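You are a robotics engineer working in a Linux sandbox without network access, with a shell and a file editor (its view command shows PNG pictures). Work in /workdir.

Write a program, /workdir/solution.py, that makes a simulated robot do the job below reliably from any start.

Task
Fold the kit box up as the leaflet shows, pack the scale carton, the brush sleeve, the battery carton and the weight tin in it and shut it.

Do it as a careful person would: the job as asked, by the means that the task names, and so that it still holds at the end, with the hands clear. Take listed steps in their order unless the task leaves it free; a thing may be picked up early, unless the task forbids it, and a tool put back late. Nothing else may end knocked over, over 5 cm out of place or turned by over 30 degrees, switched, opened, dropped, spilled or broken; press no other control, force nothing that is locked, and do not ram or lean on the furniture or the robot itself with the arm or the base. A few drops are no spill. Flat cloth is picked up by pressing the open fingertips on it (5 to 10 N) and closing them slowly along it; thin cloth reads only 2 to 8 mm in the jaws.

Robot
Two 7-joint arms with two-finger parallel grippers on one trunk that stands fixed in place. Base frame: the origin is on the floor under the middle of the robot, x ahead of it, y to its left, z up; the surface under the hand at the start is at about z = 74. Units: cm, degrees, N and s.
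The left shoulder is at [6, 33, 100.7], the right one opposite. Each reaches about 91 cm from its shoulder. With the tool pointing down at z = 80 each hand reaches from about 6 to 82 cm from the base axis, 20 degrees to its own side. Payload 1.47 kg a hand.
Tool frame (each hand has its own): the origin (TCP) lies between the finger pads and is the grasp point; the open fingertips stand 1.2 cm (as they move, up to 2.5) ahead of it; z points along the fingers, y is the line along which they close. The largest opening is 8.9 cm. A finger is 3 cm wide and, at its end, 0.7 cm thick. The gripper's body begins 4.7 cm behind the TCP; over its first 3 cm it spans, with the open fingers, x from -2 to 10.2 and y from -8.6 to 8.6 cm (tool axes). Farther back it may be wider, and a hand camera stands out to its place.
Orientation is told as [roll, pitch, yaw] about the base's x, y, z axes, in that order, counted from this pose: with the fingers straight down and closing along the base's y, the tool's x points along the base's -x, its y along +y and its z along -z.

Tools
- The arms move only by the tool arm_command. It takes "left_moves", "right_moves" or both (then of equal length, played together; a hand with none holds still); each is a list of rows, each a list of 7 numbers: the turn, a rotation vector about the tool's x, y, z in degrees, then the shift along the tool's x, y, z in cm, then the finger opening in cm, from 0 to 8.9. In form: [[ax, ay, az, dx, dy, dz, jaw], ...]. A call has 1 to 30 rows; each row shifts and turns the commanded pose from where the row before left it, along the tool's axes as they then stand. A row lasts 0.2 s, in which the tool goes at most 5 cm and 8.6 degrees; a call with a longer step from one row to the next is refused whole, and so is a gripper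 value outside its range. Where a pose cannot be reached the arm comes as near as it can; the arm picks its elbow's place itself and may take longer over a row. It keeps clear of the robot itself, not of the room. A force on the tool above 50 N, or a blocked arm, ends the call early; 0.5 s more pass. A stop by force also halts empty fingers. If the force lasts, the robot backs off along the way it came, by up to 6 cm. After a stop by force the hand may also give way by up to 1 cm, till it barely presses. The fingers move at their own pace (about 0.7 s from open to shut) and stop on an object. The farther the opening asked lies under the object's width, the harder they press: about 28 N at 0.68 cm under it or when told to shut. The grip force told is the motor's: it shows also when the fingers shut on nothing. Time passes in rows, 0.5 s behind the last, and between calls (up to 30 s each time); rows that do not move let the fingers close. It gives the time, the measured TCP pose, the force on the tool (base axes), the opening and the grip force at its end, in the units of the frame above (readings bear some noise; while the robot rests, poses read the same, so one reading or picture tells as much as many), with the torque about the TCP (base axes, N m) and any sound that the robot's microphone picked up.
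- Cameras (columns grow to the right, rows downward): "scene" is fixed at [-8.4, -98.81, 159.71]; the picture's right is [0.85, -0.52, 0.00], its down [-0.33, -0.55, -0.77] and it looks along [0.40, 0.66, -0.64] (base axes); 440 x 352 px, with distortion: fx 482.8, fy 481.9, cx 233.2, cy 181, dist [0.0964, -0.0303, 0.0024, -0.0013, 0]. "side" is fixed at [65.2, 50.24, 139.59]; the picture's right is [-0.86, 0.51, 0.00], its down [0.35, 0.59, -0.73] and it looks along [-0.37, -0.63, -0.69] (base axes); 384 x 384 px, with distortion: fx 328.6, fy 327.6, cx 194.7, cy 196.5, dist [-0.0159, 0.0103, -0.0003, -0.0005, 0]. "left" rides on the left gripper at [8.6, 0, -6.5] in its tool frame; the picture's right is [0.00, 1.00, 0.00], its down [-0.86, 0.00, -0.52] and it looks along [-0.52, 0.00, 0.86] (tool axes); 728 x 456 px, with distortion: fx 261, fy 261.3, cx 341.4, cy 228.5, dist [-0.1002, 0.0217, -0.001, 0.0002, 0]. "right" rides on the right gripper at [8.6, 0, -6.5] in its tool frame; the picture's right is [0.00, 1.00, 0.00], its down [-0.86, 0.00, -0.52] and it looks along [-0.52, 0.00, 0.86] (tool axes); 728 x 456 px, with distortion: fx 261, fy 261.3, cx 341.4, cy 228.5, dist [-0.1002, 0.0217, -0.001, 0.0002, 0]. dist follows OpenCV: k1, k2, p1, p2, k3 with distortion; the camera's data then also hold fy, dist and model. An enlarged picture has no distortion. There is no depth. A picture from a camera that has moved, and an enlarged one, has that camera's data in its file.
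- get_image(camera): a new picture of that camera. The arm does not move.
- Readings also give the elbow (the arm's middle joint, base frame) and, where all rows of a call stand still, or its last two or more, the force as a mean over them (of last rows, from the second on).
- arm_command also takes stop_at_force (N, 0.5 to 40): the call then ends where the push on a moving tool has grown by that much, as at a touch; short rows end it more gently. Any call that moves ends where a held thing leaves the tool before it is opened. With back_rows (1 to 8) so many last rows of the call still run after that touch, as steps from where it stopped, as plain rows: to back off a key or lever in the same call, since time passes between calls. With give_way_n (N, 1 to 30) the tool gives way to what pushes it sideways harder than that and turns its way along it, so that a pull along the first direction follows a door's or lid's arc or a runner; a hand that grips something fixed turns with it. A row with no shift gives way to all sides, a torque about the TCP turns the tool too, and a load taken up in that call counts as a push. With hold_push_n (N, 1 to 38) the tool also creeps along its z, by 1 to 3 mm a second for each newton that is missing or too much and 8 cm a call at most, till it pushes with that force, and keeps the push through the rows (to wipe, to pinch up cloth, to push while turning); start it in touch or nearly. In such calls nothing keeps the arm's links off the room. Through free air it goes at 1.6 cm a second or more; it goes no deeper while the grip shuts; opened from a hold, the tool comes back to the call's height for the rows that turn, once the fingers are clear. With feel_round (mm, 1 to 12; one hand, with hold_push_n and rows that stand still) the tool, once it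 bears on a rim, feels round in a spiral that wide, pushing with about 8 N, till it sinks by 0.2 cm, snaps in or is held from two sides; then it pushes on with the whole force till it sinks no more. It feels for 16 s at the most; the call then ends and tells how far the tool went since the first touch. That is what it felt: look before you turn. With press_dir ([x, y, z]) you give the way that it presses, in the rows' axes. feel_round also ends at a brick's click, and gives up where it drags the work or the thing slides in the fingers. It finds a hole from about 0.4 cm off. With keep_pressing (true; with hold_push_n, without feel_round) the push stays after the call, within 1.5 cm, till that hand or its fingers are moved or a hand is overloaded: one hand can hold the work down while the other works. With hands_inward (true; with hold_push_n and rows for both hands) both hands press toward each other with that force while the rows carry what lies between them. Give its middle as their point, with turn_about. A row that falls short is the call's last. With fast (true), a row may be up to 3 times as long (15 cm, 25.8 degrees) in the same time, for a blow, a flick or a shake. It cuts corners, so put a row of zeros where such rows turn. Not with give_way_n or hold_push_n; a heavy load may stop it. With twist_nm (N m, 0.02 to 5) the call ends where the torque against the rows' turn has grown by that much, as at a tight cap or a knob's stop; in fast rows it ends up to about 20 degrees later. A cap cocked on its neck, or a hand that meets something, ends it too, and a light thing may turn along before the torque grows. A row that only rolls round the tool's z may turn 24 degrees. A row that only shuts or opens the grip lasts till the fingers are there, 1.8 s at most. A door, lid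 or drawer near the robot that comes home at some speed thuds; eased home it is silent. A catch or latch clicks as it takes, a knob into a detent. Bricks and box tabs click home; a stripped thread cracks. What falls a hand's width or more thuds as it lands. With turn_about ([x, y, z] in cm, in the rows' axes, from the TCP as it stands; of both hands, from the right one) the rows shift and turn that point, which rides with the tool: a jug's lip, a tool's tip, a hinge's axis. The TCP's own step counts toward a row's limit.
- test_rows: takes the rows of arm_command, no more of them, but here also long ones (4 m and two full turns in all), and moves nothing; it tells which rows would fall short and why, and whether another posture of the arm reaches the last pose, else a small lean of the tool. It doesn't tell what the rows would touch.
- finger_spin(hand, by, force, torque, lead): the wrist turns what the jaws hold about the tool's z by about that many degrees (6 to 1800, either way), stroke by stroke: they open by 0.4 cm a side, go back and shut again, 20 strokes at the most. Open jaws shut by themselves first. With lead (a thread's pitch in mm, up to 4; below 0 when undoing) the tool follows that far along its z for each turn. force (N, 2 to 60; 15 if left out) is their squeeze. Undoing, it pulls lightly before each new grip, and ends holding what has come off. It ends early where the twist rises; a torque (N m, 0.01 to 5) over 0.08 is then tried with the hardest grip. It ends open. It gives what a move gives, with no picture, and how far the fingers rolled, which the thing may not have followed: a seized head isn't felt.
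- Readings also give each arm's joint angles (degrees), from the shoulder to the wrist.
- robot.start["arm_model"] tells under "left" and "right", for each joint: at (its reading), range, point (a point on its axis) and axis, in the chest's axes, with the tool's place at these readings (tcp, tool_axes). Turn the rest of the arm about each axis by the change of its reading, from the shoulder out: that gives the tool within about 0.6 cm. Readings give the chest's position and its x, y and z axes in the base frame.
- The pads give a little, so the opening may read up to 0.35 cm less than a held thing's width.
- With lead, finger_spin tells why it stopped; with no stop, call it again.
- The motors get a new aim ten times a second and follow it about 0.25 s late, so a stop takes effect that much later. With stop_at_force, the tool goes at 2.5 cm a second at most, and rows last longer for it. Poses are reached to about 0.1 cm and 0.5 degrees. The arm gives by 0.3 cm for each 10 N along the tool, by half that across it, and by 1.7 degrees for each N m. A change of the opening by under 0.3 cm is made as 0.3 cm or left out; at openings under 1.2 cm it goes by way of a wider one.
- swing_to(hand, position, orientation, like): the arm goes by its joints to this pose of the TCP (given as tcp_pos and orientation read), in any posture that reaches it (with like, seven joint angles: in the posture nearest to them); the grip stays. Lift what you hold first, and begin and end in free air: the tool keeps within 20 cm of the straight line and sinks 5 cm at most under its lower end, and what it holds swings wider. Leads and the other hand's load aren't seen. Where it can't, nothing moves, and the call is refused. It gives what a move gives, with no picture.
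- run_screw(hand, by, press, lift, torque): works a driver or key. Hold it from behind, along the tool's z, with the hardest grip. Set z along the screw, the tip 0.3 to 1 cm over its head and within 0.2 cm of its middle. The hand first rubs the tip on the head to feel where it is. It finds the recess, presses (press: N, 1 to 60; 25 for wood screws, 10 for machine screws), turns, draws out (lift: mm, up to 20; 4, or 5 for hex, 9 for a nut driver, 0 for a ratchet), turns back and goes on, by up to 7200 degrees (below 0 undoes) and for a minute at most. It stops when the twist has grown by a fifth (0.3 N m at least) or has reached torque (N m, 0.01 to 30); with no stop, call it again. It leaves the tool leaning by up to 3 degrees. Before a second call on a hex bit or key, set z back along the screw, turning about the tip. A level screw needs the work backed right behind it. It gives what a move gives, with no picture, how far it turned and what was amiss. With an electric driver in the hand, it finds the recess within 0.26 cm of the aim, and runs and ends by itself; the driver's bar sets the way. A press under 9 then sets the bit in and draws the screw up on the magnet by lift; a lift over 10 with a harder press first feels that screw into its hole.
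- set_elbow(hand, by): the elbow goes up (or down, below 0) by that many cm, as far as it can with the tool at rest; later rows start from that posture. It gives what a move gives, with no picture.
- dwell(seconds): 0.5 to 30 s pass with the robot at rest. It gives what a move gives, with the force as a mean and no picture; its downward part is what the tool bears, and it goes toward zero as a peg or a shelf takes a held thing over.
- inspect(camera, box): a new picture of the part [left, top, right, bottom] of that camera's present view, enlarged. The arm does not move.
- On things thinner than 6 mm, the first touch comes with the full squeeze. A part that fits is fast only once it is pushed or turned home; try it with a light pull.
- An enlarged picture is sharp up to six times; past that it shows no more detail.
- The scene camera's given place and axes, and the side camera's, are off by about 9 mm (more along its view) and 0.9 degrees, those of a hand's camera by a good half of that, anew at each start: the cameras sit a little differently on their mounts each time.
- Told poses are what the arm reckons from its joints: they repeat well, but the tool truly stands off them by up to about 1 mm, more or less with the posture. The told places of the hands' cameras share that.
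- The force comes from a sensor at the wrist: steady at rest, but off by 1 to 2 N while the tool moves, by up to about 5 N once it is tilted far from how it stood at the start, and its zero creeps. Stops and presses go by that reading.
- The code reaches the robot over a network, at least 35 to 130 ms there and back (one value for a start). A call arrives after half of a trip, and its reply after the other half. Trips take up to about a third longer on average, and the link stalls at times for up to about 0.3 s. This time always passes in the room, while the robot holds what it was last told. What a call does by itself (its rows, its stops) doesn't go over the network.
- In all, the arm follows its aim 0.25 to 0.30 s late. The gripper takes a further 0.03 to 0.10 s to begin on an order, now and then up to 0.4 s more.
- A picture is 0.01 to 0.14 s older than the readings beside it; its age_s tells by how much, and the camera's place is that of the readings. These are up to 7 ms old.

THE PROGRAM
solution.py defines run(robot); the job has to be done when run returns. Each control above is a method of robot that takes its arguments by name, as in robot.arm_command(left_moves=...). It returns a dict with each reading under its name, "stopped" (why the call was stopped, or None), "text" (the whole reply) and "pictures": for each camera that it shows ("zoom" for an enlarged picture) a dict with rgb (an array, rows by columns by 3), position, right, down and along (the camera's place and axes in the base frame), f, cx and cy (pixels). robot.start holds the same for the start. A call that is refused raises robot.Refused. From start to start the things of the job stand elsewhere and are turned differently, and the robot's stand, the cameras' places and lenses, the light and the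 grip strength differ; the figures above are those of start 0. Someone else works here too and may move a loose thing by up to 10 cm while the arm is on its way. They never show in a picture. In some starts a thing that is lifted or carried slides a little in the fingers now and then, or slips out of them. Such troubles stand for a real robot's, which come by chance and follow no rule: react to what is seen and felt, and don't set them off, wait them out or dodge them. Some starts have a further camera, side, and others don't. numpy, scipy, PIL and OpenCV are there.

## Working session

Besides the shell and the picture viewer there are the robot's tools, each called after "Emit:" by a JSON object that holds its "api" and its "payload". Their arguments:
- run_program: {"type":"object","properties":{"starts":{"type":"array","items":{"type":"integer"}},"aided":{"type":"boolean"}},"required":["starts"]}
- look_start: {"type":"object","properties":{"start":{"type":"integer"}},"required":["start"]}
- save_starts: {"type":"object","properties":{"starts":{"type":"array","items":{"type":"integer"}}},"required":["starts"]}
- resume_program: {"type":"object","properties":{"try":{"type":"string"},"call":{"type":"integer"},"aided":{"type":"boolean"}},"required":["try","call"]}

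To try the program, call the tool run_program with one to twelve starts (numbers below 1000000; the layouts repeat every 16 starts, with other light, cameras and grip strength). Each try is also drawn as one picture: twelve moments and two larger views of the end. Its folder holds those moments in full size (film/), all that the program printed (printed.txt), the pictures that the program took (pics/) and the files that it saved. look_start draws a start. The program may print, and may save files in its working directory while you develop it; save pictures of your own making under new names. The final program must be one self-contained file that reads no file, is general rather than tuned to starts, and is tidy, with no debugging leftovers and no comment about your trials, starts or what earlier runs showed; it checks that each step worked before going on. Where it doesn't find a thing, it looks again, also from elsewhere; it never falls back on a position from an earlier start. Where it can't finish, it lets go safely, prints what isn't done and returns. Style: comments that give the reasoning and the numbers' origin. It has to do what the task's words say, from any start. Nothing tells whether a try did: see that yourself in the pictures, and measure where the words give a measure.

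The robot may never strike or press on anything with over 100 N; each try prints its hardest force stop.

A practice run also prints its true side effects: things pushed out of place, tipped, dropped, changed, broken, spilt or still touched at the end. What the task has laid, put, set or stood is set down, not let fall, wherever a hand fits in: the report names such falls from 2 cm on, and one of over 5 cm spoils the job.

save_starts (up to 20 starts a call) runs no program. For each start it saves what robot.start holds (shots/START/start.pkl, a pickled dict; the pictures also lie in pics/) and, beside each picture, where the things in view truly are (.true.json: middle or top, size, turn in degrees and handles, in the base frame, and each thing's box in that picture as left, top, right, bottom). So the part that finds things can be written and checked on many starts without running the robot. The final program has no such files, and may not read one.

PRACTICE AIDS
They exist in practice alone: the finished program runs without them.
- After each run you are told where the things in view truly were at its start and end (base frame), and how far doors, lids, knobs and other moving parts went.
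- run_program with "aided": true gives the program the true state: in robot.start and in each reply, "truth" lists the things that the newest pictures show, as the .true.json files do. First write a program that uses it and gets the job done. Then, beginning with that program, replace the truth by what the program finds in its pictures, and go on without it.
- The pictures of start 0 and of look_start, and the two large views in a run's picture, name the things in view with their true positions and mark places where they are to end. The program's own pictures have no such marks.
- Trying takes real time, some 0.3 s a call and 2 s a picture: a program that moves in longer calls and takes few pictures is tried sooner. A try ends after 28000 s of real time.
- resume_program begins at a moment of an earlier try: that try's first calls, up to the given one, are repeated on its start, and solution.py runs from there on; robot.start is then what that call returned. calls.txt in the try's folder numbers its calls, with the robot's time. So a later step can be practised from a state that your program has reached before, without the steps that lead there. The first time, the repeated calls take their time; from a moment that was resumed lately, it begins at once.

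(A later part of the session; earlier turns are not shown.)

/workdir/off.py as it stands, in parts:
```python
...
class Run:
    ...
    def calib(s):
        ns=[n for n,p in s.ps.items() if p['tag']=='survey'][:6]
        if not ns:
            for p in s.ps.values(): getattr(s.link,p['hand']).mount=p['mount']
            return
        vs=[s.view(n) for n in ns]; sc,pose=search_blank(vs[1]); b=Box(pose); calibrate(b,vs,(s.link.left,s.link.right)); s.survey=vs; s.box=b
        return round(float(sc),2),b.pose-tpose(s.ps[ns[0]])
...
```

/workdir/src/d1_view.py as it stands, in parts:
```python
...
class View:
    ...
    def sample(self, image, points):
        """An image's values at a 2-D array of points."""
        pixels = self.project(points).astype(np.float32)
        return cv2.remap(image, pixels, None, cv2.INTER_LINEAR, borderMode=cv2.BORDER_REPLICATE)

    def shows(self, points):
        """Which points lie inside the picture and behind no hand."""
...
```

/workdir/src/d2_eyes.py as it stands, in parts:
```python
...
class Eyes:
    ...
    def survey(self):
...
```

```bash
cd /workdir && cat src/e_steps.py src/f_pack.py
```

```text
# ------------------------------------------------------------------------------------ the job

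def front_point(front, top, inner, along, u=0.0):
    """A point on the inner wall, along cm from its crease, for these three crease angles."""
    return (vec(u, 7.65, CARD / 2) + 5.33 * rising(V, front) + 0.69 * rising(V, front + top)
            + along * rising(V, front + top + inner))


def lid_point(back, lid, along, u=0.0):
    """A point on the lid, along cm from its crease, for these two crease angles."""
    return vec(u, -7.63, CARD / 2) + 5.3 * rising(-V, back) + along * rising(-V, back + lid)


def behind(hinge, out, length, angle, radius, axes):
    """The pose in which a shut finger's back lies against the outer face of a raised panel.
    Up to 90 degrees the panel's edge rides on the finger; beyond, the fingertip presses the face."""
    along, normal = rising(out, angle), rising(out, angle - 90)
    finger = -np.sign(axes[:, 1] @ out)
    if angle <= 90:
        edge = hinge + along * length + normal * CARD / 2
        overlap = min(edge[2] - 0.2, np.interp(angle, [40, 90], [2.4, length - radius + 0.8]))
        edge -= out * np.interp(angle, [15, 30, 60, 90], [0, 0.3, 0.3, 0])
        return edge - axes @ vec(0, finger * 1.3, tip_ahead(0) - overlap), axes, 0.0
    tip = foremost(tip_points(0, [finger]) @ axes.T, -normal)
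    return hinge + along * radius + normal * CARD / 2 - tip, axes, 0.0


def behind_lid(angle):
    """The finger's pose behind the lid; the angle is the back wall's and the lid's together."""
    lid = max(angle - 90, min(12, angle / 5))
    axes = tool(U, -V, np.interp(angle, [100, 160], [0, 30]))
    return behind(lid_point(angle - lid, lid, 0, -3.5), -V, 14.4, angle,
                  np.interp(angle, [90, 170], [13.2, 10.5]), axes)


class Job(Eyes):
    # ---- holding and moving the box

    def hold(self, hand, point, axes):
        """Pin the box with shut fingers. The hand keeps pressing while the other one works."""
        position, _, _ = touching(point, UP, axes)
        hand.travel(*self.box.put(position + UP * 12, axes, 0.0))
        hand.move(self.box.at(position + UP * 0.4))
        hand.press(35, 10, keep_pressing=True)
        # A leaning arm yields askew and would drag the box: give way, at about 20 N a cm.
        hand.follow([(hand.aim[0] + hand.force * vec(1, 1, 0) / 20, hand.aim[1], None)] * 4,
                    keep_pressing=True, **hand.pushing(35))

    def let_go(self, hand):
        hand.press(1, 3)
        hand.come_off(UP * 2)
        hand.shift(UP * 11)

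    def slide_blank(self, goal):
        """Press the flat blank with both hands and slide it to a pose."""
        box, link = self.box, self.link
        spots = {self.right: vec(0, -17, CARD + tip_ahead(0)), self.left: vec(0, 10, CARD + tip_ahead(0))}
        for hand, spot in spots.items():
            hand.travel(*box.put(spot + UP * 12, tool(V * hand.side), 0.0))
        link.play({hand: [(box.at(spot + UP * 0.4), hand.aim[1], None)] for hand, spot in spots.items()})
        link.play({hand: [(*hand.aim, None)] * 6 for hand in spots}, hold_push_n=12)
        change, middle = goal - box.pose, box.at(0, 0, 0)
        parts = sweep(0, 1, 0.5 / max(norm(change[:2]), abs(change[2]) * 0.3, 0.5))[1:]
        link.play({hand: [(middle + vec(*change[:2], 0) * t + rot(UP, change[2] * t) @ (hand.aim[0] - middle),
                           rot(UP, change[2] * t) @ hand.aim[1], None) for t in parts]
                   for hand in spots}, hold_push_n=12)
        link.play({hand: [(hand.aim[0] + UP * z, hand.aim[1], None) for z in (1, 14)] for hand in spots})
        for hand in spots:
            hand.aim = hand.pose
        box.pose = goal.copy()

    def place_blank(self):
        """Lay the blank straight, with room for a finger all round it."""
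        self.survey()
        for _ in range(4):
            goal = vec(self.leaflet_x - 20, self.board_y - 19.15 - 3, 0)
            if norm(self.box.pose[:2] - goal[:2]) < 1 and abs(self.box.pose[2]) < 3:
                return
            self.slide_blank(goal)
            self.left.travel(*self.box.put(vec(0, 24, 22), tool(V)))
            self.look(self.right, 0, -10, -V, 24)
        raise Failed('the blank does not slide to its place')

    # ---- raising a panel that lies flat

    def stroke(self, hand, edge, out, radius, camera, force, angles):
        """Set one pad on the table by a panel's edge, push against the edge and rise along an arc:
        friction takes the edge up. Tell through how many of the angles it stayed on the pad."""
        box, jaw, gap = self.box, 4.0, 0.6
        axes = tool(camera, out, 6)
        pad = axes @ vec(0, np.sign(axes[:, 1] @ out) * jaw / 2, tip_ahead(jaw))
        start = edge + out * gap - pad
        hand.travel(*box.put(start + UP * 6, axes, jaw))
        hand.move(box.at(start + UP * 0.35))
        free = hand.force
        hand.press(6, 4, may_stop=True)
        hand.shift(box.axes @ -out * (gap + 0.1 + force / 16), step=0.12, may_stop=True, **hand.pushing(6))
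        kept = 0
        for a0, a1 in zip([0, *angles], angles):
            centre = hand.aim[0] - box.axes @ rising(out, a0) * radius
            arc = np.linspace(a0, a1, min(int(radius * (a1 - a0) / 8), 30))
            hand.follow([(centre + box.axes @ rising(out, a) * radius, hand.aim[1], None) for a in arc],
                        may_stop=True, **hand.pushing(force, box.axes @ -out))
            if norm(hand.force - free) < 1.3:
                break
            kept += 1
        hand.shift(box.axes @ out * ((start - box.local(hand.aim[0])) @ out), step=0.7, may_stop=True)
        hand.come_off(UP)
        return kept

    def lift(self, hand, name, hinge, length, camera, view, first_radius=None):
        """Bend a flat panel up so far that it stays off the table and a finger fits behind it.
        Flat card takes 13 N to start; once its edge is off the table, 5 N carry it further."""
        out = CREASES[name][1]
        edge = hinge * vec(1, 1, 0) + out * length
        for _ in range(4):
            started = self.stroke(hand, edge, out, first_radius or length, camera, 13, [25, 40])
            self.look(hand, *view, camera, scan={name: (0, 30)})
            if started:
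                raised = self.stroke(hand, edge, out, length, camera, 5, [35, 62])
                self.look(hand, *view, camera, scan={name: (0, 50)})
                if raised == 2:
                    return
        raise Failed(f'the {name} does not come off the table')

    def push_over(self, hand, hinge, out, length, camera, angle, trail):
        """Push a raised panel over with the back of a shut finger and hold it there a while."""
        def at(a):
            axes = tool(camera, out, np.interp(a, [90, 150], [0, trail]))
            return behind(hinge, out, length, a, length - 0.9, axes)

        box = self.box
        start, axes, _ = at(15)
        start = start + out * 0.8
        hand.travel(*box.put(start + UP * 7, axes, 0.0))
        hand.move(box.at(start), step=2)
        hand.follow(box.path(map(at, sweep(15, 90, 5))))
        hand.follow(box.path(map(at, sweep(95, angle, 5))), stop_at_force=25)
        self.link.dwell(12)
        hand.follow(box.path(map(at, sweep(angle, 70, 8))))
        hand.shift(UP * 6)

    def fold_flat_panel(self, name, across, camera, angle, view, trail=0):
        hand = self.right
        point, out, length = CREASES[name]
        hinge = point + across
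        self.look(hand, *view, camera)
        self.lift(hand, name, hinge, length, camera, view)
        self.push_over(hand, hinge, out, length, camera, angle, trail)
        self.look(hand, *view, camera, scan={name: (40, 115)})

    # ---- ears

    def sweep_ear(self, hand, side, end, angle):
        """Swing an ear in with the fingertip just over the floor; a higher push tips the side wall."""
        hinge, inward, outward = vec(side * 9.65, end * 7.33, 0), -U * side, V * end

        def at(a, clear=0.0):
            along, ahead = outward * cos(a) + inward * sin(a), inward * cos(a) - outward * sin(a)
            axes = tool(outward, -ahead, 10)
            points = tip_points(0) @ axes.T
            tip = foremost(points * vec(1, 1, 0), ahead) + UP * points[:, 2].min()
            return hinge + along * 4.3 - ahead * CARD / 2 - inward * clear + UP * 0.65 - tip, axes, 0.0

        box = self.box
        start, axes, _ = at(0, 2.4)
        hand.travel(*box.put(start + UP * 9, axes, 0.0))
        if hand.move(box.at(start), stop_at_force=8):
            raise Failed('something is in the way beside an ear')
        hand.follow(box.path([at(0, 1.3), *map(at, sweep(0, angle, 10))]), step=1, stop_at_force=15)
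        self.link.dwell(8)
        hand.follow(box.path(map(at, sweep(angle, 60, 15))), step=1.5)
        hand.shift(UP * 8)

    def fold_ear(self, hand, where, end, angle):
        side, toward = SIDES[where], 1 if end == 'front' else -1
        name, view = f'{where} {end} ear', (side * 8, toward * 8)
        self.look(hand, *view, V * toward, scan={where + ' side': (65, 100)})
        self.sweep_ear(hand, side, toward, angle)
        self.look(hand, *view, V * toward, scan={where + ' side': (65, 100), name: (40, 125)})

    # ---- front wall

    def crease_inner_wall(self):
        """Take the inner wall by its faces and turn it. A push on its face would bend only the
        crease of the wall top, and the wall would later jam edge-on against the floor."""
        hand, box = self.left, self.box

        def at(front, top, inner, jaw, along=5.2):
            return front_point(front, top, inner, along), tool(U, V, 90 - front - top - inner), jaw

        position, axes = front_point(38, 0, 0, 6.4), tool(U, V, 45)
        hand.travel(*box.put(position - axes[:, 2] * 6 + UP * 2, axes, 8.0))
        hand.move(box.at(position), step=2)
        hand.follow(box.path(at(44 + 8 * t, 0, 0, 7 - 5.5 * t, 6.2 - t) for t in sweep(0, 1, 0.2)))
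        hand.grip(0.0)
        hand.follow(box.path(at(np.interp(t, [0, 0.6], [52, 8]), 5 * t, 122 * t, 0.0)
                             for t in sweep(0.04, 1, 0.04)), stop_at_force=30)
        self.link.dwell(8)
        hand.follow(box.path(at(np.interp(t, [0.3, 1], [8, 55]), 5, np.interp(t, [0, 0.6], [122, 70]), 0.0)
                             for t in sweep(0.07, 1, 0.07)))
        self.link.dwell(3)
        hand.follow(box.path(at(a, 5, 70, 0.0) for a in (50, 45, 40, 35)))
        hand.grip(4.0)
        hand.shift(hand.aim[1][:, 2] * -6)

    def roll_front_wall(self):
        """Stand the front wall up with one finger and draw the inner wall down with the other."""
        hand, box = self.left, self.box

        def outer_tip(point, lean, jaw):
            # The hand works off the middle and leans outward, to leave room for the other hand.
            axes = tool(U, V, lean)
            outer = np.sign(axes[:, 1] @ V)
            axes = axes @ rot(V, 12 * outer)
            return point + U * 3 - axes @ vec(0, outer * jaw / 2, tip_ahead(jaw)), axes, jaw

        def raising(a):
            height = np.interp(a, [22, 60], [4.2, 3.2])
            point = vec(0, 7.65, CARD / 2) + height * rising(V, a) + CARD / 2 * rising(V, a - 90)
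            return outer_tip(point, np.interp(a, [40, 90], [48, 42]), 8.9)

        def closing(a):
            top = np.interp(a, [120, 180], [20, 55])
            inner = front_point(89, top, a - top, np.interp(a, [90, 180], [3.9, 3.2])) + CARD / 2 * rising(V, a)
            lean = np.interp(a, [50, 90, 130, 170], [48, 34, 16, 0])
            jaw = (7.8 - inner[1]) / cos(lean)
            return outer_tip(inner + jaw * rising(V, -lean), lean, jaw)

        position, axes, _ = raising(22)
        hand.travel(*box.put(position - axes[:, 2] * 6 + UP * 6, axes, 8.9))
        hand.follow(box.path([(position - axes[:, 2] * 4, axes), (position, axes)]), step=2)
        hand.follow(box.path(map(raising, sweep(30, 86, 4))))
        for angles in (sweep(45, 120, 5), sweep(125, 165, 5), (170, 175, 180, 180, 180)):
            if hand.follow(box.path(map(closing, angles)), step=1, stop_at_force=20):
                raise Failed('the inner wall jams')

    def press_tabs_home(self):
        hand, box = self.right, self.box
        self.let_go(hand)
        position, axes, _ = touching(vec(-5.5, 7.2, 5.95), UP, tool(-V, -U, 35))
        hand.travel(*box.put(vec(-9, -6, 18), axes, 0.0))
        hand.follow(box.path((position + by, axes) for by in (vec(-1, -4, 4), UP * 2, UP * 0.3)), step=2)
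        self.link.heard = ''
        for force in (10, 20, 25, 30, 38):
            hand.press(force, 5)
            if self.link.heard.count('click') >= 2:
                break
        hand.come_off(UP * 2)
        hand.shift(box.axes @ vec(-4, 0, 4))
        hand.travel(*box.put(vec(-8, -30, 22), tool(-V)))
        if 'click' not in self.link.heard:
            raise Failed('the tabs do not click into their slots')

    def draw_tray(self):
        """Draw the tray by its front wall to the board, where the left hand reaches all of it."""
        hand, box = self.left, self.box
        hand.grip(0.5)
        way = self.board_y - 7.8 - 4.5 - box.pose[1]
        hand.shift(V * way, step=0.8)
        box.pose[1] += way
        hand.grip(4.0)
        hand.shift(UP * 9)

    # ---- back wall and lid

    def steady(self):
        self.look(self.left, 0, 2, V, 22)
        self.hold(self.left, vec(3, 7.3, 5.65), tool(V, V, 25))

    def push_lid(self, start, end):
        hand, box = self.right, self.box
        position, axes, _ = behind_lid(start)
        position = position - V * 1.5
        hand.travel(*box.put(position + UP * 9, axes, 0.0))
        hand.move(box.at(position), step=2)
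        hand.follow(box.path(map(behind_lid, sweep(start, end, 3))), step=1.5)

    def raise_back_wall(self):
        """Lift the lid by its flap until a finger fits under it, then push the wall upright."""
        hand, box = self.right, self.box

        def at(lid, flap, jaw, along=4.5):
            return lid_point(lid, 0, 14.27, -2) + along * rising(-V, flap), tool(U, V, flap - 90), jaw

        self.look(hand, -6, -24, U, 20, scan={'flap': (40, 110)})
        position, axes, _ = at(0, 75, 6.0, 5.4)
        hand.travel(*box.put(position - axes[:, 2] * 6, axes, 6.0))
        hand.move(box.at(position), step=2)
        hand.follow(box.path([at(0, 75, 3.0, 4.9), at(0, 75, 0.0), at(0, 75, 0.0)]))
        hand.follow(box.path(at(a, 75 + 0.9 * a, 0.0) for a in sweep(3, 54, 3)))
        self.link.dwell(3)
        hand.follow(box.path(at(a, 72 + a, 0.0) for a in sweep(50, 26, 4)))
        hand.grip(4.0)
        hand.shift(hand.aim[1][:, 2] * -5)
        self.push_lid(12, 110)
        self.link.dwell(10)
        hand.follow(box.path(map(behind_lid, sweep(100, 40, 10))))
        hand.shift(UP * 6)
        self.look(hand, -6, -18, U, 28, scan={'back wall': (10, 80), 'lid': (-5, 30)})
        hand.travel(*box.put(vec(-4, -32, 26), tool(U)))

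    def shut(self):
        left, right, box = self.left, self.right, self.box

        def swing(start, end):
            if right.follow(box.path(map(behind_lid, sweep(start + 2, end, 2))), stop_at_force=15):
                raise Failed('the lid is blocked')

        def tucking(v):
            axes = tool(V, V, 10)
            return box.put(vec(3, v, 6.15) - axes @ vec(-1.6, 0, tip_ahead(0)), axes, 0.0)

        self.steady()
        self.look(right, -6, -18, U, 28)
        self.push_lid(min(box.angles['back wall'] + box.angles['lid'], 45) - 8, 100)
        swing(100, 124)
        left.press(1, 3)
        left.come_off(UP * 0.6)
        left.move(*tucking(11), step=1)
        swing(124, 156)
        left.move(*tucking(5.8), step=0.4)
        swing(156, 168)
        left.move(*tucking(10), step=1)
        left.shift(box.axes @ vec(0, 6, 8))
        swing(168, 180)
        self.link.dwell(10)
        right.shift(UP * 2, step=0.1)
        right.shift(UP * 10)
        self.look(right, -6, -4, U, 22, scan={'back wall': (75, 95), 'lid': (40, 100)})
        self.look(right, 0, -10, -V, 18)

    # ---- the whole

    def fold_tray(self):
        left, right, box = self.left, self.right, self.box
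        right.travel(*box.put(vec(-11, -8, 18), tool(-V)))
        self.hold(left, vec(0, 4, CARD), tool(-V, V, 45))
        for where, side in SIDES.items():
            self.fold_flat_panel(where + ' side', -3 * V, -V, 150, (side * 11, -8))
        for where in ('far', 'near'):
            self.fold_ear(right, where, 'back', 148)
        self.let_go(left)
        left.travel(*box.put(vec(0, 20, 20), tool(V)))
        self.hold(right, vec(0, -5, CARD), tool(U, -V, 42))
        for where in ('far', 'near'):
            self.fold_ear(left, where, 'front', 140)
        self.lift(left, 'front wall', vec(0, 7.65, CARD / 2), 11.22, U, (-4, 14), 5.9)
        self.crease_inner_wall()
        self.look(left, -4, 14, U, scan={'front wall': (5, 60), 'inner wall': (30, 100)})
        self.roll_front_wall()
        self.press_tabs_home()
        box.angles.update({name: 90.0 for name in CREASES if re.search('side|front|top|inner', name)})
        self.draw_tray()

    def fold_lid(self):
        left, box = self.left, self.box
        self.look(left, -5, -2, U, 22)
        self.hold(left, vec(0, -17, CARD), tool(U, V, 35))
        for where, side in SIDES.items():
            self.fold_flat_panel(where + ' wing', -2.5 * V, -V, 150, (side * 10, -27))
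        self.fold_flat_panel('flap', -2 * U, U, 122, (-6, -30), trail=30)
        self.right.travel(*box.put(vec(-6, -34, 22), tool(U)))
        self.let_go(left)
        self.steady()
        self.raise_back_wall()
        self.let_go(left)

    def pack(self):
        hand, box = self.left, self.box
        for name, (size, (u, v), turn) in GOODS.items():
            self.look(hand, 0, 0, V, 22)
            width = size[1]
            for _ in range(4):
                place, yaw = self.find(name)
                grasp = place + UP * (0.8 + tip_ahead(width))
                axes = tool(rot(UP, yaw % 180) @ U)
                hand.travel(grasp + UP * 10, axes, width + 2.4)
                self.glance(name)
                hand.move(grasp + UP * 2.2, step=2)
                again, _ = self.glance(name)
                if norm(again - place) > 0.4:
                    hand.shift(UP * 8)
                    continue
                hand.move(grasp, stop_at_force=5)
                hand.grip(width + 0.3)
                hand.grip(width - 0.3)
                hand.shift(UP * 7, step=1.5)
                if hand.width > width - 0.2:
                    break
            goal = box.at(u, v, CARD + 0.8 + tip_ahead(width))
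            self.glance(name)
            hand.travel(vec(*goal[:2], hand.aim[0][2]), box.axes @ tool(U if turn else V))
            self.glance(name)
            hand.move(goal + UP * 1.2, step=1.5)
            hand.move(goal - UP * 0.3, step=0.2, stop_at_force=3)
            hand.grip(width + 0.6)
            hand.shift(UP * 8, step=2)


def run(robot):
    job = Job(robot)
    try:
        job.place_blank()
        job.fold_tray()
        job.fold_lid()
        job.pack()
        job.shut()
    except Failed as error:
        print('Not done:', error)
```

```bash
cd /workdir && cat off.py show.py lg.py t5.py && python3 lg.py 059_start22 1 120 | cut -c1-220
```

```text
# offline harness
import pickle,glob,sys,time,types
src=''.join(open(f).read() for f in sorted(glob.glob('/workdir/src/*.py')))
exec(compile(src,'src','exec'))
from PIL import Image
np.set_printoptions(precision=2,suppress=True,linewidth=200)
NAMES = {'near side': 'right side', 'far side': 'left side', 'near wing': 'right lid wing', 'far wing': 'left lid wing', 'flap': 'lid flap',
         'near front ear': 'right front ear', 'far front ear': 'left front ear', 'near back ear': 'right back ear', 'far back ear': 'left back ear'}
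def tpose(p): t=p['truth']['kit box']; return vec(*t['centre'][:2],(t['yaw']+360)%360-180)
def tang(p): return {n:p['truth']['kit box '+NAMES.get(n,n)]['now'] for n in CREASES if 'kit box '+NAMES.get(n,n) in p['truth']}
class Run:
    def __init__(s,name):
        s.d=sorted(glob.glob(f'/workdir/runs/{name}*'))[-1]; s.ps={int(f[-8:-4]):pickle.load(open(f,'rb')) for f in sorted(glob.glob(s.d+'/p*.pkl'))}
        s.link=Link(types.SimpleNamespace(start=next(iter(s.ps.values()))['read']))
    def view(s,n):
        p=s.ps[n]; s.link.reading=p['read']; return View(p,getattr(s.link,p['hand']))
    def calib(s):
        ns=[n for n,p in s.ps.items() if p['tag']=='survey'][:6]
        if not ns:
            for p in s.ps.values(): getattr(s.link,p['hand']).mount=p['mount']
            return
        vs=[s.view(n) for n in ns]; sc,pose=search_blank(vs[1]); b=Box(pose); calibrate(b,vs,(s.link.left,s.link.right)); s.survey=vs; s.box=b
        return round(float(sc),2),b.pose-tpose(s.ps[ns[0]])
def draw(box,w):
    im=cv2.resize(w.rgb,None,fx=2,fy=2,interpolation=cv2.INTER_CUBIC); P,T,D=box_lines(box,w)
    for p,t,d in zip(P,T,D):
        a,b=[tuple(np.rint((w.project(p+k*t)*2+0.5)*16).astype(int).tolist()) for k in(-.3,.3)]; cv2.line(im,a,b,(0,0,255) if d else (0,255,0),1,cv2.LINE_AA,4)
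    return im
import pickle,glob,sys
from PIL import Image, ImageDraw
d=sorted(glob.glob(f'runs/{sys.argv[1]}*'))[-1]
if len(sys.argv)==2:
    print(' | '.join(f"{f[-8:-4]} {(p:=pickle.load(open(f,'rb')))['hand'][0]} {p['tag'][:22]}" for f in sorted(glob.glob(d+'/p*.pkl'))))
else:
    ims=[]
    for n in sys.argv[2:]:
        p=pickle.load(open(f'{d}/p{int(n):04d}.pkl','rb')); im=Image.fromarray(p['rgb']); ImageDraw.Draw(im).text((3,3),n+p['tag'],fill=(255,255,0)); ims.append(im)
    W=Image.new('RGB',(728*min(2,len(ims)),456*((len(ims)+1)//2)))
    for k,im in enumerate(ims): W.paste(im,(k%2*728,k//2*456))
    W.save('v/m.png')
import sys,re,glob
# lg.py RUN [from] [to] [all]: lines with events only
d=sorted(glob.glob(f'runs/{sys.argv[1]}*'))[-1]; a=int(sys.argv[2]) if len(sys.argv)>2 else 0; b=int(sys.argv[3]) if len(sys.argv)>3 else 9999
for l in open(d+'/log.txt'):
    m=re.match(r'(\d+) t',l)
    if m:
        n=int(m.group(1))
        if not a<=n<=b: continue
        if len(sys.argv)<=4 and not re.search(r'=|STOP|HEARD|SHORT',l): continue
    elif not a<=n<=b: continue
    print(re.sub(r':\d+','',l.rstrip()).replace('  ',' ').replace(' get_image','')[:200])
from off import *
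rng=np.random.default_rng(0)
for name in sys.argv[1:]:
    r=Run(name); print(name,r.calib(),r.link.left.mount,r.link.right.mount)
    for n,p in r.ps.items():
        if not p['tag'].startswith('look'): continue
        w=r.view(n); b=Box(tpose(p)+rng.uniform(-1,1,3)*[.8,.8,2]); b.angles.update(p['state'][1]); ta=tang(p); t0=time.time()
        scan=[k for k in p['tag'][5:].split(',') if k]
        s=fit_pose(b,w,1.5); out=''
        for k in scan:
            sc=fit_angle(b,w,k,max(-3,ta[k]-27),ta[k]+22)
        s2=fit_pose(b,w,0.5)
        for k in scan:
            sc=fit_angle(b,w,k,b.angles[k]-4,b.angles[k]+4); out+=f' {k} {ta[k]:.0f}{b.angles[k]-ta[k]:+.0f} ({sc:.1f})'
        print(n,p['hand'][0],len(box_lines(b,w)[0]),f'{s:.2f} {s2:.2f}',b.pose-tpose(p),out)
1 t1 survey R(40.0 -33.0 106.0) F(-0 0 -0) w8.89 box=35.8,-7.3,-14 scale=48.4,22.2,75.9,-92,0 brush=40.4,22.4,75.7,-92,0 battery=34.5,23.6,75.7,-92,0 weight=27.9,21.9,75.8,-92,0
32 t48 slide_blank L(-0.1 9.9 2.7) F(-5 3 12) w0.0 R(-0.0 -17.0 2.7) F(-3 -3 12) w0.0 box=35.9,-7.3,-14
33 t51 slide_blank L(0.8 9.4 2.7) F(-0 1 10) w0.0 R(7.1 -16.6 2.7) F(-7 -2 14) w0.0 box=37.9,-8.1,-6
46 t68 slide_blank L(0.2 9.8 2.7) F(2 1 10) w0.0 R(2.6 -16.8 2.7) F(-7 -1 12) w0.0 box=38.6,-8.2,-3
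47 t70 slide_blank L(-0.1 9.9 16.0) F(0 0 -0) w0.0 R(2.6 -16.8 16.4) F(0 0 0) w0.0 box=38.5,-8.2,-3
59 t84 slide_blank L(0.1 10.0 2.7) F(1 1 10) w0.0 R(1.0 -16.9 2.8) F(-7 -2 13) w0.0 box=38.8,-8.2,-2
71 t103 hold L(0.1 4.5 3.0) F(-11 10 34) w0.0 box=38.9,-8.3,-2
80 t115 stroke R(-12.8 -3.1 2.6) F(-15 -1 8) w4.28 box=39,-8.3,-2
81 t119 stroke R(-12.1 -3.2 4.8) F(-11 -0 1) w4.21 nside=24 box=39.2,-8.3,-1
82 t122 stroke R(-11.3 -3.2 6.1) F(-10 -2 4) w4.21 nside=41
83 t123 stroke R(-13.5 -3.0 6.2) F(-0 0 -0) w4.0 nside=15
90 t129 stroke R(-13.9 -3.1 2.9) F(-0 0 0) w4.0 nside=13
91 t130 stroke R(-13.8 -3.0 2.7) F(-2 -3 8) w4.03 nside=7
92 t133 stroke R(-12.9 -3.0 2.7) F(-3 1 2) w4.03 nside=11
93 t138 stroke R(-11.7 -3.1 5.6) F(-4 0 -2) w4.03 nside=43
94 t142 stroke R(-10.0 -3.1 7.3) F(-2 -1 -2) w4.03 nside=68
95 t144 stroke R(-13.8 -3.1 7.4) F(0 -0 0) w4.0 nside=31
103 t154 push_over R(-11.1 -3.1 6.2) F(-3 -1 -1) w0.0 nside=90
104 t157 push_over R(-6.7 -3.0 5.2) F(-10 -2 10) w0.0 nside=143 nfe=-16 nbe=-16
105 t170 push_over dwell L(-0.1 4.6 3.0) F(2 1 33) w0.0 R(-6.5 -3.0 5.1) F(-6 -2 5) w0.0 nside=146 nfe=-26 nbe=-26 box=39.3,-8.3,-1
106 t173 push_over R(-12.6 -2.9 6.8) F(-11 -10 34) w0.0 nside=73 nfe=-12 nbe=-12 box=39.2,-8.3,-1
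107 t174 push_over R(-12.8 -3.0 11.6) F(0 -0 0) w0.0 nside=72 box=39.3,-8.3,-1
112 t179 look R(11.0 -8.0 18.0) F(0 0 0) w0.0 box=39.2,-8.3,-1
119 t192 stroke R(12.3 -3.2 4.7) F(12 -1 1) w4.21 fside=24 box=39,-8.3,-2
120 t194 stroke R(11.4 -3.2 6.0) F(11 -1 5) w4.21 fside=41
```

View /workdir/start0/pics/000_scene.png

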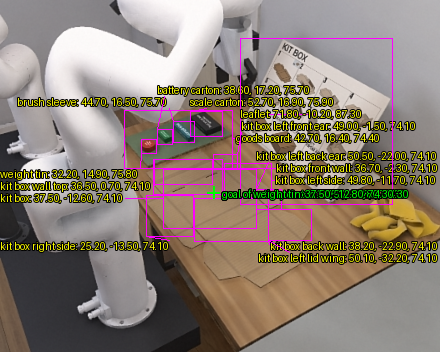

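```bash
cd /workdir && python3 lg.py 059_start22 120 600 | cut -c1-170
```

```text
120 t194 stroke R(11.4 -3.2 6.0) F(11 -1 5) w4.21 fside=41
121 t196 stroke R(13.0 -3.0 5.5) F(0 0 0) w4.0 fside=15
128 t202 stroke R(13.8 -3.0 3.0) F(-0 0 0) w4.0 fside=12
129 t203 stroke R(13.9 -3.1 2.7) F(-2 -1 6) w4.03 fside=7
130 t206 stroke R(13.1 -3.0 2.7) F(3 -0 5) w4.03 fside=9
131 t211 stroke R(11.8 -3.0 5.3) F(4 2 -2) w4.07 fside=41
132 t215 stroke R(9.9 -3.1 6.9) F(3 0 -1) w4.03 fside=68
133 t217 stroke R(13.7 -3.0 7.0) F(-0 0 0) w4.0 fside=32 box=39,-8.4,-2
141 t227 push_over R(11.2 -3.0 6.2) F(3 -0 -2) w0.0 fside=90
142 t230 push_over R(7.0 -3.0 5.4) F(6 -2 6) w0.0 fside=139 ffe=-8 fbe=-8
143 t243 push_over dwell L(-0.1 4.7 3.0) F(-1 2 36) w0.0 R(6.9 -3.0 5.3) F(5 -1 5) w0.0 fside=141 ffe=-12 fbe=-12
144 t245 push_over R(12.8 -3.0 5.5) F(0 0 0) w0.0 fside=84 ffe=-1 fbe=-1
155 t263 sweep_ear R(6.0 -5.2 3.2) F(-1 -0 0) w0.0 fside=81 fbe=144
156 t271 sweep_ear dwell L(-0.1 4.7 3.0) F(-1 2 35) w0.0 fside=80
157 t274 sweep_ear R(6.6 -11.4 3.2) F(0 0 0) w0.0 fbe=85
167 t288 sweep_ear R(-13.8 -11.6 3.2) F(-0 -0 -0) w0.0 nbe=-11
168 t296 sweep_ear R(-6.1 -5.3 3.2) F(0 -0 0) w0.0 nside=82 nbe=146
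170 t306 sweep_ear R(-6.9 -11.5 3.2) F(-0 0 -0) w0.0 nbe=87
175 t311 let_go L(-0.6 5.1 3.0) F(1 0 5) w0.0 box=38.5,-8,-2
183 t330 hold R(0.0 -6.0 2.4) F(-6 -6 35) w0.0 box=38.6,-7.9,-2
191 t346 sweep_ear L(5.9 5.8 3.3) F(-1 1 0) w0.0 fside=82 ffe=140
193 t356 sweep_ear L(6.8 11.5 3.3) F(-0 0 0) w0.0 fside=81 ffe=83
204 t376 sweep_ear L(-5.7 5.8 3.4) F(0 0 -0) w0.0 nside=84 nfe=137
205 t384 sweep_ear dwell R(0.4 -6.5 2.4) F(-0 1 35) w0.0 nfe=136
206 t386 sweep_ear L(-6.7 11.5 3.4) F(-1 0 -0) w0.0 nfe=81
216 t403 stroke L(0.0 16.2 4.8) F(0 13 2) w4.25 fw=2 wt=10 iw=10 box=38.6,-8,-1
217 t406 stroke L(0.0 15.5 6.2) F(0 10 3) w4.21 fw=3 wt=20 iw=15 box=38.6,-8.1,-1
218 t407 stroke L(0.0 17.1 6.2) F(-0 -0 -0) w4.0 fw=0 wt=4 iw=1
228 t424 stroke L(-0.0 14.6 8.9) F(0 2 -1) w4.03 fw=25 wt=15 iw=10 box=38.5,-8.1,-1
229 t430 stroke L(-0.1 10.4 12.4) F(-0 2 -0) w4.03 fw=55 wt=14 iw=9 nside=83 nfe=82
230 t433 stroke L(-0.0 17.8 12.3) F(-0 0 0) w4.0 fw=22 wt=5 iw=1 nfe=81
232 t435 look L(-4.0 14.0 18.0) F(-0 -0 -0) w4.0 box=38.6,-8.1,-1
238 t442 crease_inner_wall L(0.0 14.5 9.1) F(-0 2 0) w1.48 fw=45 wt=8 iw=3
239 t443 crease_inner_wall L(0.0 14.6 9.0) F(1 3 0) w0.32 fw=51 wt=4 iw=-2 nside=82
240 t448 crease_inner_wall L(0.0 9.9 4.9) F(-0 0 3) w0.32 fw=8 wt=16 iw=110
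241 t457 crease_inner_wall dwell L(0.0 9.9 4.9) F(1 0 3) w0.29 R(0.3 -6.5 2.4) F(-0 -1 35) w0.0 wt=15 iw=111
242 t460 crease_inner_wall L(0.0 7.8 9.1) F(1 1 0) w0.29 fw=54 wt=8 iw=68 nfe=82 box=38.5,-8,-1
243 t464 crease_inner_wall dwell R(0.3 -6.5 2.4) F(-0 -1 35) w0.0 iw=67 box=38.5,-8.1,-1
244 t465 crease_inner_wall L(-0.0 10.7 8.6) F(-0 1 1) w0.29 fw=35 nfe=81
245 t466 crease_inner_wall L(-0.0 10.7 8.6) F(-0 0 0) w4.0 fw=28 wt=7 iw=65
252 t474 roll_front_wall L(3.3 9.4 5.6) F(0 0 0) w8.89 box=38.5,-8,-1
253 t478 roll_front_wall L(3.3 5.7 7.2) F(-1 5 1) w8.89 fw=84 nside=80 nfe=88 fside=80 ffe=88 box=38.5,-8.1,-1
254 t483 roll_front_wall L(3.6 6.7 6.5) F(-1 2 8) w3.85 fw=91 wt=12 iw=100 nside=81 nfe=91 nbe=86 fside=81 ffe=91 box=38.6,-8.2,-2
255 t486 roll_front_wall L(3.6 6.2 6.5) F(-4 -4 20) w3.24 fw=89 wt=19 iw=109 nside=83 nfe=90 fside=83 ffe=90
256 t488 roll_front_wall L(3.6 6.4 6.2) F(-2 -8 18) w2.74 fw=90 wt=23 iw=116 nside=84 fside=84
257 t489 let_go R(0.2 -6.7 2.4) F(2 1 2) w0.0 wt=30 iw=119 nside=86 fside=86 box=38.7,-8.1,-2
258 t491 let_go R(0.0 -6.7 4.3) F(0 0 0) w0.0 wt=36 iw=123 box=38.7,-8,-1
259 t492 let_go R(0.1 -6.7 15.3) F(0 -0 -0) w0.0 wt=45 iw=124 nside=87 fside=87
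260 t496 press_tabs_home R(-9.0 -6.0 18.0) F(0 0 0) w0.0 wt=55 iw=121 nside=88 fside=88
262 t500 press_tabs_home R(-6.3 7.2 8.6) F(0 0 0) w0.0 wt=56
263 t501 press_tabs_home R(-6.4 7.2 8.0) F(-4 -3 10) w0.0 wt=58 iw=120 bw=-1
264 t503 press_tabs_home R(-6.4 7.3 8.0) F(-4 -4 18) w0.0 wt=60 iw=118 box=38.7,-8,-1/1
265 t505 press_tabs_home R(-6.4 7.3 7.8) F(-5 -6 24) w0.0 wt=80 iw=100 nside=89 fside=89 HEARD click, click
266 t506 press_tabs_home R(-6.4 7.1 9.1) F(0 0 0) w0.0 bw=0 box=38.6,-8.1,-1
268 t509 press_tabs_home R(-8.0 -30.0 22.0) F(0 0 0) w0.0 box=38.6,-8,-1
269 t510 press_tabs_home R(-8.0 -30.0 22.0) F(0 0 0) w0.0 box=38.6,-8.1,-1
271 t514 draw_tray L(3.4 17.1 5.1) F(1 -1 2) w0.97 box=38.7,1.7,-1
272 t516 draw_tray L(3.5 7.4 5.0) F(-1 0 0) w3.96 wt=79
280 t526 hold L(0.2 -16.4 2.4) F(-9 9 35) w0.0 box=38.9,1.5,-1
289 t538 stroke R(-11.4 -22.6 2.6) F(-15 3 7) w4.28 box=38.9,1.4,0
290 t541 stroke R(-11.0 -22.7 4.3) F(-13 2 1) w4.25 nwing=22
291 t544 stroke R(-10.4 -22.7 5.3) F(-11 -1 4) w4.21 nwing=38
292 t545 stroke R(-11.8 -22.4 5.5) F(0 -0 0) w4.0 nwing=14
302 t560 stroke R(-10.7 -22.4 4.8) F(-3 -0 -2) w4.03 nwing=42
303 t563 stroke R(-9.4 -22.5 6.2) F(-3 -0 -2) w4.03 nwing=65
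304 t565 stroke R(-12.1 -22.3 6.4) F(0 -0 0) w4.0 nwing=30
312 t575 push_over R(-10.7 -22.5 5.1) F(-3 -1 -0) w0.0 nwing=88
313 t578 push_over R(-6.9 -22.5 4.5) F(-3 -1 2) w0.0 nwing=147
314 t590 push_over dwell L(-0.1 -16.2 2.4) F(1 -0 35) w0.0 R(-6.9 -22.5 4.4) F(-2 -1 2) w0.0 nwing=148
315 t593 push_over R(-11.9 -22.4 4.6) F(0 0 0) w0.0 nwing=88
328 t611 stroke R(11.4 -22.5 4.1) F(13 -0 0) w4.21 fwing=20 box=38.8,1.4,0
329 t613 stroke R(10.8 -22.5 5.2) F(10 -0 2) w4.21 fwing=36
330 t614 stroke R(11.6 -22.5 4.7) F(0 -0 0) w4.0 fwing=12
338 t622 stroke R(12.4 -22.5 2.6) F(-2 -1 7) w4.07 fwing=11
340 t628 stroke R(11.0 -22.5 4.7) F(4 1 -2) w4.07 fwing=39
341 t632 stroke R(9.5 -22.5 6.0) F(3 1 -2) w4.03 fwing=63
342 t633 stroke R(12.3 -22.5 6.1) F(0 0 0) w4.0 fwing=29
350 t644 push_over R(10.7 -22.5 5.2) F(3 0 -2) w0.0 fwing=90
351 t647 push_over R(7.0 -22.5 4.6) F(3 -0 2) w0.0 fwing=145
352 t659 push_over dwell L(-0.1 -16.2 2.3) F(-0 1 36) w0.0 R(7.0 -22.5 4.6) F(3 -0 1) w0.0 fwing=146
353 t662 push_over R(11.9 -22.5 4.6) F(0 0 0) w0.0 fwing=87
365 t678 stroke R(-2.0 -29.6 2.6) F(-1 -20 7) w4.39 box=38.9,1.4,0
366 t682 stroke R(-2.0 -29.4 4.4) F(1 -10 0) w4.21 flap=24
367 t684 stroke R(-2.0 -28.7 5.5) F(-0 -10 3) w4.21 flap=39
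368 t685 stroke R(-2.1 -30.3 5.5) F(0 0 0) w4.0 flap=14
376 t692 stroke R(-1.9 -30.6 2.7) F(-2 -0 6) w4.03 flap=12
378 t699 stroke R(-2.0 -28.8 4.9) F(0 -3 -2) w4.03 flap=42
379 t703 stroke R(-2.0 -27.5 6.3) F(-0 -2 -2) w4.03 flap=64
380 t704 stroke R(-1.9 -30.5 6.4) F(0 0 0) w4.0 flap=30
388 t714 push_over R(-2.0 -28.7 5.3) F(-0 -3 -1) w0.0 flap=90
389 t716 push_over R(-1.9 -26.8 5.4) F(-0 -3 0) w0.0 flap=120
391 t731 push_over R(-2.0 -30.0 4.8) F(0 -0 0) w0.0 flap=74
392 t733 push_over R(-2.0 -29.8 10.7) F(0 0 0) w0.0 flap=71
398 t739 let_go L(-0.6 -15.7 2.4) F(2 -2 6) w0.0 box=38.4,1.9,0
407 t752 hold L(3.2 6.8 8.5) F(-10 2 32) w0.0 wt=80 iw=99 nfe=91 ffe=91 box=38.6,1.8,0
415 t760 raise_back_wall R(-2.0 -28.4 4.7) F(-2 -1 6) w0.32 flap=75
416 t764 raise_back_wall R(-2.0 -16.6 19.7) F(2 -2 0) w0.32 lid=13 flap=67
418 t769 raise_back_wall R(-2.1 -24.6 13.2) F(-2 -2 1) w0.32 wt=81 iw=98 lid=3 flap=72
419 t770 raise_back_wall R(-2.0 -24.5 13.2) F(0 -0 0) w4.0 lid=0 flap=71
423 t776 push_lid R(-3.6 -29.8 3.8) F(1 -1 1) w0.0 lid=-2 flap=87
424 t783 push_lid R(-3.6 -7.5 19.7) F(0 -1 0) w0.0 wt=83 iw=96 lid=22 flap=71 box=38.6,2.1,-1
425 t784 push_lid R(-3.6 -4.8 18.8) F(0 -1 1) w0.0 wt=84 iw=95 lid=21
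426 t795 raise_back_wall dwell L(3.1 7.0 8.4) F(-4 4 36) w0.0 lid=20 box=38.7,2,-1
427 t797 raise_back_wall R(-3.6 -24.3 12.0) F(1 -2 2) w0.0 wt=85 iw=94 lid=9 flap=94
428 t798 raise_back_wall R(-3.6 -24.2 18.0) F(0 -0 0) w0.0 lid=8 flap=71
429 t799 look R(-6.1 -17.8 27.8) F(-0 -0 0) w0.0 wt=86
434 t804 let_go L(2.2 7.0 8.5) F(-0 0 -0) w0.0 iw=93 nfe=90 ffe=90 box=38.1,2.1,0
437 t807 look L(0.1 0.1 22.0) F(0 1 -0) w0.0 nbe=87
451 t819 pack L(10.4 20.1 10.8) F(-0 0 -1) w5.54 scale=48.4,22.2,82.9,-92,0
452 t819 snap scale=48.5,22.2,82.9,-92,0
453 t821 pack L(-3.8 -0.3 10.7) F(0 0 -1) w5.54 bw=32 scale=34.3,1.8,82.9,-90,0
454 t822 pack L(-3.8 -0.4 10.9) F(-0 0 -1) w5.54 scale=34.3,1.8,83.1,-90,0
456 t824 pack L(-3.8 -0.3 4.5) F(0 0 -1) w5.54 scale=34.3,1.8,76.6,-90,0
457 t826 pack L(-3.8 -0.3 3.2) F(0 -0 0) w5.54 scale=34.4,1.8,75.4,-90,0 STOP row 8 (left hand): touch
458 t827 pack L(-3.8 -0.3 3.2) F(-0 0 -0) w6.19 scale=34.4,1.8,75.3,-90,0
474 t842 pack L(2.3 20.2 11.2) F(0 0 -0) w2.16 brush=40.4,22.4,82.9,-92,0
476 t844 pack L(1.9 -0.3 11.2) F(0 0 -0) w2.16 brush=40,1.9,82.8,-90,0
477 t846 pack L(1.9 -0.3 11.2) F(-0 0 -0) w2.16 brush=40,1.8,82.9,-90,0
479 t848 pack L(1.9 -0.3 4.7) F(-0 0 0) w2.16 brush=40,1.9,76.3,-90,0
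480 t850 pack L(1.9 -0.3 3.5) F(0 0 0) w2.16 brush=40,1.8,75.2,-90,0 STOP row 8 (left hand): touch
481 t851 pack L(1.9 -0.3 3.5) F(-0 0 0) w2.84 brush=40,1.8,75.1,-90,0
482 t852 pack L(1.9 -0.3 11.5) F(-0 -0 0) w2.84 scale=34.3,1.8,75.3,-90,0
496 t864 pack L(-3.6 21.5 4.2) F(0 0 0) w2.41 battery=34.5,23.6,75.8,-92,0
497 t866 pack L(-3.6 21.5 11.2) F(0 0 -1) w2.41 battery=34.5,23.6,82.8,-92,0
499 t869 pack L(6.0 -3.0 11.2) F(-0 0 -1) w2.41 battery=44.1,-1,82.7,-180,0
500 t869 pack L(5.9 -3.2 11.3) F(0 0 -0) w2.41 battery=44.1,-1,82.8,180,0
502 t871 pack L(6.0 -3.2 4.9) F(-0 0 -0) w2.41 battery=44.1,-1.1,76.4,180,0
503 t873 pack L(6.0 -3.2 3.6) F(-0 0 0) w2.41 battery=44.1,-1.1,75.2,180,0 STOP row 8 (left hand): touch
504 t874 pack L(6.0 -3.2 3.6) F(-0 0 0) w2.99 battery=44.1,-1.1,75.1,180,0
520 t891 pack L(-10.2 19.8 10.0) F(0 0 -0) w3.74 weight=27.8,22,75.8,-93,0 STOP row 5 (left hand): the held thing left the tool
533 t903 pack L(-10.3 19.9 11.0) F(-0 0 -1) w4.21 weight=27.8,21.9,82.8,-93,0
534 t903 snap weight=27.8,22,82.8,-93,0
535 t906 pack L(6.1 1.9 11.0) F(0 0 -1) w4.21 weight=44.1,4,82.7,179,0
536 t907 pack L(5.9 1.9 11.1) F(0 1 -1) w4.21 weight=44,3.9,82.9,179,0
538 t909 pack L(5.9 1.8 4.7) F(0 0 -1) w4.21 weight=43.9,3.9,76.4,179,0
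539 t911 pack L(5.9 1.8 3.5) F(-0 0 0) w4.21 weight=44,3.9,75.3,179,0 STOP row 8 (left hand): touch
540 t912 pack L(5.9 1.8 3.5) F(-0 0 0) w4.79 battery=44.1,-1.2,75.1,-180,0 weight=44,3.9,75.2,179,0
549 t924 hold L(3.1 7.1 8.4) F(-2 1 35) w0.0 box=38.1,2,0
555 t931 push_lid R(-3.5 -27.1 10.1) F(1 -0 1) w0.0 flap=87
556 t936 push_lid R(-3.5 -7.0 19.8) F(0 -1 0) w0.0 lid=15 flap=71 scale=34.3,1.8,75.4,-90,0 brush=40,1.8,75.2,-90,0 battery=44.1,-1.2,75.2,-180,0 weight=44,3.9,75.3,179,0
557 t939 shut R(-3.5 -2.2 17.6) F(-0 -1 2) w0.0 lid=33 box=38.1,2.1,0 scale=34.3,1.8,75.3,-90,0 brush=40,1.8,75.1,-90,0 battery=44.1,-1.2,75.1,-180,0 weight=44,3.9,75.2,1
558 t940 shut L(2.7 7.6 8.3) F(1 2 2) w0.0 lid=32 box=38,2.2,-1 scale=34.3,1.9,75.3,-90,0 brush=39.9,1.9,75.1,-90,0 battery=44,-1.1,75.1,180,0 weight=44,4,75.2,179,0
559 t941 shut L(2.7 7.4 9.0) F(-0 0 0) w0.0 scale=34.3,2,75.3,-90,0
560 t943 shut L(3.0 13.1 8.2) F(-0 1 -0) w0.0 brush=39.9,2,75.1,-90,0
561 t946 shut R(-3.4 0.9 12.1) F(0 -0 2) w0.0 lid=65 box=38,2.3,-2 scale=34.2,2.1,75.3,-91,0 brush=39.9,2,75.1,-91,0 battery=43.9,-1,75.1,179,0 weight=43.9,4,75.2,178,0
562 t950 shut L(3.0 7.9 8.2) F(-0 2 0) w0.0 lid=64 flap=109 battery=44,-1,75.1,179,0
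563 t952 shut R(-3.4 1.3 10.1) F(-1 -2 5) w0.0 lid=78 flap=113 fwing=88 battery=44,-1.1,75.1,179,0 weight=44,4,75.2,178,0
564 t953 shut L(3.0 12.1 8.3) F(-0 0 0) w0.0 lid=80 flap=96 nbe=90
565 t954 shut L(3.0 18.1 16.3) F(-0 1 0) w0.0 bw=89
566 t956 shut R(-3.4 1.6 7.7) F(-0 0 2) w0.0 lid=92 flap=88
567 t966 shut dwell lid=93 flap=87 nside=90
568 t971 shut R(-3.5 1.6 9.7) F(0 0 0) w0.0 bw=88
573 t978 look R(-0.1 -10.0 18.0) F(0 0 0) w0.0 fbe=90
```

```bash
cd /workdir && python3 show.py 059_start22; ls runs | tail -20; nproc; free -g
```

```text
0007 r survey | 0010 r survey | 0013 r survey | 0018 l survey | 0021 l survey | 0024 l survey | 0039 r look  | 0052 r look  | 0065 r look  | 0075 r look  | 0087 r look near side | 0099 r look near side | 0110 r look near side | 0113 r look  | 0125 r look far side | 0137 r look far side | 0148 r look far side | 0151 r look far side | 0161 r look far side,far back | 0164 r look near side | 0174 r look near side,near ba | 0187 l look far side | 0197 l look far side,far fron | 0200 l look near side | 0210 l look near side,near fr | 0222 l look front wall | 0234 l look front wall | 0249 l look front wall,inner  | 0276 l look  | 0284 r look  | 0296 r look near wing | 0308 r look near wing | 0319 r look near wing | 0322 r look  | 0334 r look far wing | 0346 r look far wing | 0357 r look far wing | 0360 r look  | 0372 r look flap | 0384 r look flap | 0395 r look flap | 0403 l look  | 0411 r look flap | 0431 r look back wall,lid | 0439 l look  | 0442 l glance scale carton | 0445 l glance scale carton | 0447 l glance scale carton | 0452 l glance scale carton | 0455 l glance scale carton | 0462 l look  | 0465 l glance brush sleeve | 0468 l glance brush sleeve | 0470 l glance brush sleeve | 0475 l glance brush sleeve | 0478 l glance brush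 sleeve | 0485 l look  | 0488 l glance battery carton | 0491 l glance battery carton | 0493 l glance battery carton | 0498 l glance battery carton | 0501 l glance battery carton | 0508 l look  | 0511 l glance weight tin | 0514 l glance weight tin | 0516 l glance weight tin | 0524 l glance weight tin | 0527 l glance weight tin | 0529 l glance weight tin | 0534 l glance weight tin | 0537 l glance weight tin | 0544 l look  | 0552 r look  | 0572 r look back wall,lid | 0575 r look 
048_start7
049_start7
050_start7
051_start7
052_start7
053_start7
054_start7
055_start7
056_start7
057_start7
058_start16
058_start19
058_start22
058_start23
058_start24
058_start25
058_start27
058_start30
059_start19
059_start22
2
               total        used        free      shared  buff/cache   available
Mem:               3           0           3           0           0           3
Swap:              0           0           0
```

```bash
cd /workdir && for r in 058_start16 058_start19 058_start23; do python3 show.py $r; done; cat > t6.py <<'E'
from off import *
def ortho(w,x0,x1,y0,y1,z,s):
    X,Y=np.meshgrid(np.arange(x1,x0,-1/s),np.arange(y1,y0,-1/s),indexing='ij'); P=np.stack([X,Y,np.full_like(X,z)],-1)
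    im=w.sample(w.rgb,P); im[~w.shows(P)]//=4; return im
if __name__=='__main__':
    rows=[]
    for name in sys.argv[1:]:
        r=Run(name); print(name,r.calib())
        rows.append(np.hstack([ortho(r.survey[k],15,85,-50,40,74,4) for k in (0,2,3,5)]))
    Image.fromarray(np.vstack(rows)).save('v/m.png')
E
python3 t6.py 058_start16 058_start19 058_start23 058_start24
```

```text
Traceback (most recent call last):
  File "/workdir/t6.py", line 8, in <module>
    r=Run(name); print(name,r.calib())
  File "/workdir/off.py", line 14, in __init__
    s.link=Link(types.SimpleNamespace(start=next(iter(s.ps.values()))['read']))
                                            ~~~~^^^^^^^^^^^^^^^^^^^^^
StopIteration
```

```bash
cd /workdir && ls runs/058_start16 runs/058_start16/pics | head -60; cat t3.py | head -30; ls exp | tail -5
```

```text
runs/058_start16:
calls.txt
film
film.png
leftA.pkl
leftA.png
leftB.pkl
leftB.png
pics
printed.txt
rightA.pkl
rightA.png
rightB.pkl
rightB.png
solution.py

runs/058_start16/pics:
000_left.json
000_left.png
000_right.json
000_right.png
000_scene.json
000_scene.png
000_side.json
000_side.png
005_right.json
005_right.png
009_right.json
009_right.png
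015_left.json
015_left.png
019_left.json
019_left.png
from t_flat import *
np.set_printoptions(precision=2,suppress=True,linewidth=200)
def segments(lines,step=2.0):
    P,T,I=[],[],[]
    for i,(a,b) in enumerate(lines):
        a,b=vec(*a,0.3),vec(*b,0.3); n=max(1,round(np.linalg.norm(b-a)/step))
        for k in range(n): P.append(a+(b-a)*(k+0.5)/n); T.append((b-a)/n); I.append(i)
    return np.array(P),np.array(T),np.array(I)
OFF=np.arange(-40,41)*0.05
def profiles(w,P,T):
    N=unit(np.cross(T,P-w.eye)); Q=P[:,None,None]+N[:,None,None]*OFF[:,None,None]+T[:,None,None]*np.linspace(-.45,.45,10)[:,None]
    g=w.sample(w.gray,Q.reshape(len(P),-1,3)).reshape(len(P),len(OFF),-1).mean(2)
    return N,gaussian_filter1d(g,1.6,axis=1)
def ridge(g,k=8): return np.minimum(np.roll(g,k,1),np.roll(g,-k,1))-g
def world(pose,P): return vec(pose[0],pose[1],TABLE)+P@rot(UP,pose[2]).T
def calibrate(views,pose):
    P,T,I=segments(LINES); x=np.r_[pose,np.zeros(12)]
    for win in(1.2,0.6,0.3):
        obs=[]
        for c,w in views:
            w.place(x[3+6*c:9+6*c]); Pw=world(x,P); Tw=T@rot(UP,x[2]).T; N,g=profiles(w,Pw,Tw)
            r=np.where(np.abs(OFF)<=win,ridge(g),-1); k=r.argmax(1); q=w.project(Pw+N*OFF[k,None])
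            t=unit(w.project(Pw+0.1*Tw)-w.project(Pw)); ok=(r.max(1)>0.012)&(np.abs(OFF[k])<win-0.01)&(q[:,0]>5)&(q[:,0]<723)&(q[:,1]>5)&(q[:,1]<280)
            obs.append((ok,q,t[:,::-1]*[1,-1]*np.linalg.norm(Pw-w.eye,axis=1)[:,None]/w.p['f']))
        def res(x):
            out=[]
            for (c,w),(ok,q,n) in zip(views,obs):
                w.place(x[3+6*c:9+6*c]); out.append(((w.project(world(x,P))-q)*n).sum(1)[ok]/0.06)
            return np.concatenate(out+[x[3:]/0.8])
        x=least_squares(res,x,loss='cauchy',f_scale=1+2*win).x
e5.py
e6.py
e7.py
e8.py
e9.py
```

```bash
cd /workdir && python3 t6.py 059_start22 059_start19
```

```text
059_start22 (0.68, array([ 0.11, -0.11,  0.03]))
059_start19 (0.63, array([ 0.05, -0.08, -0.2 ]))
```

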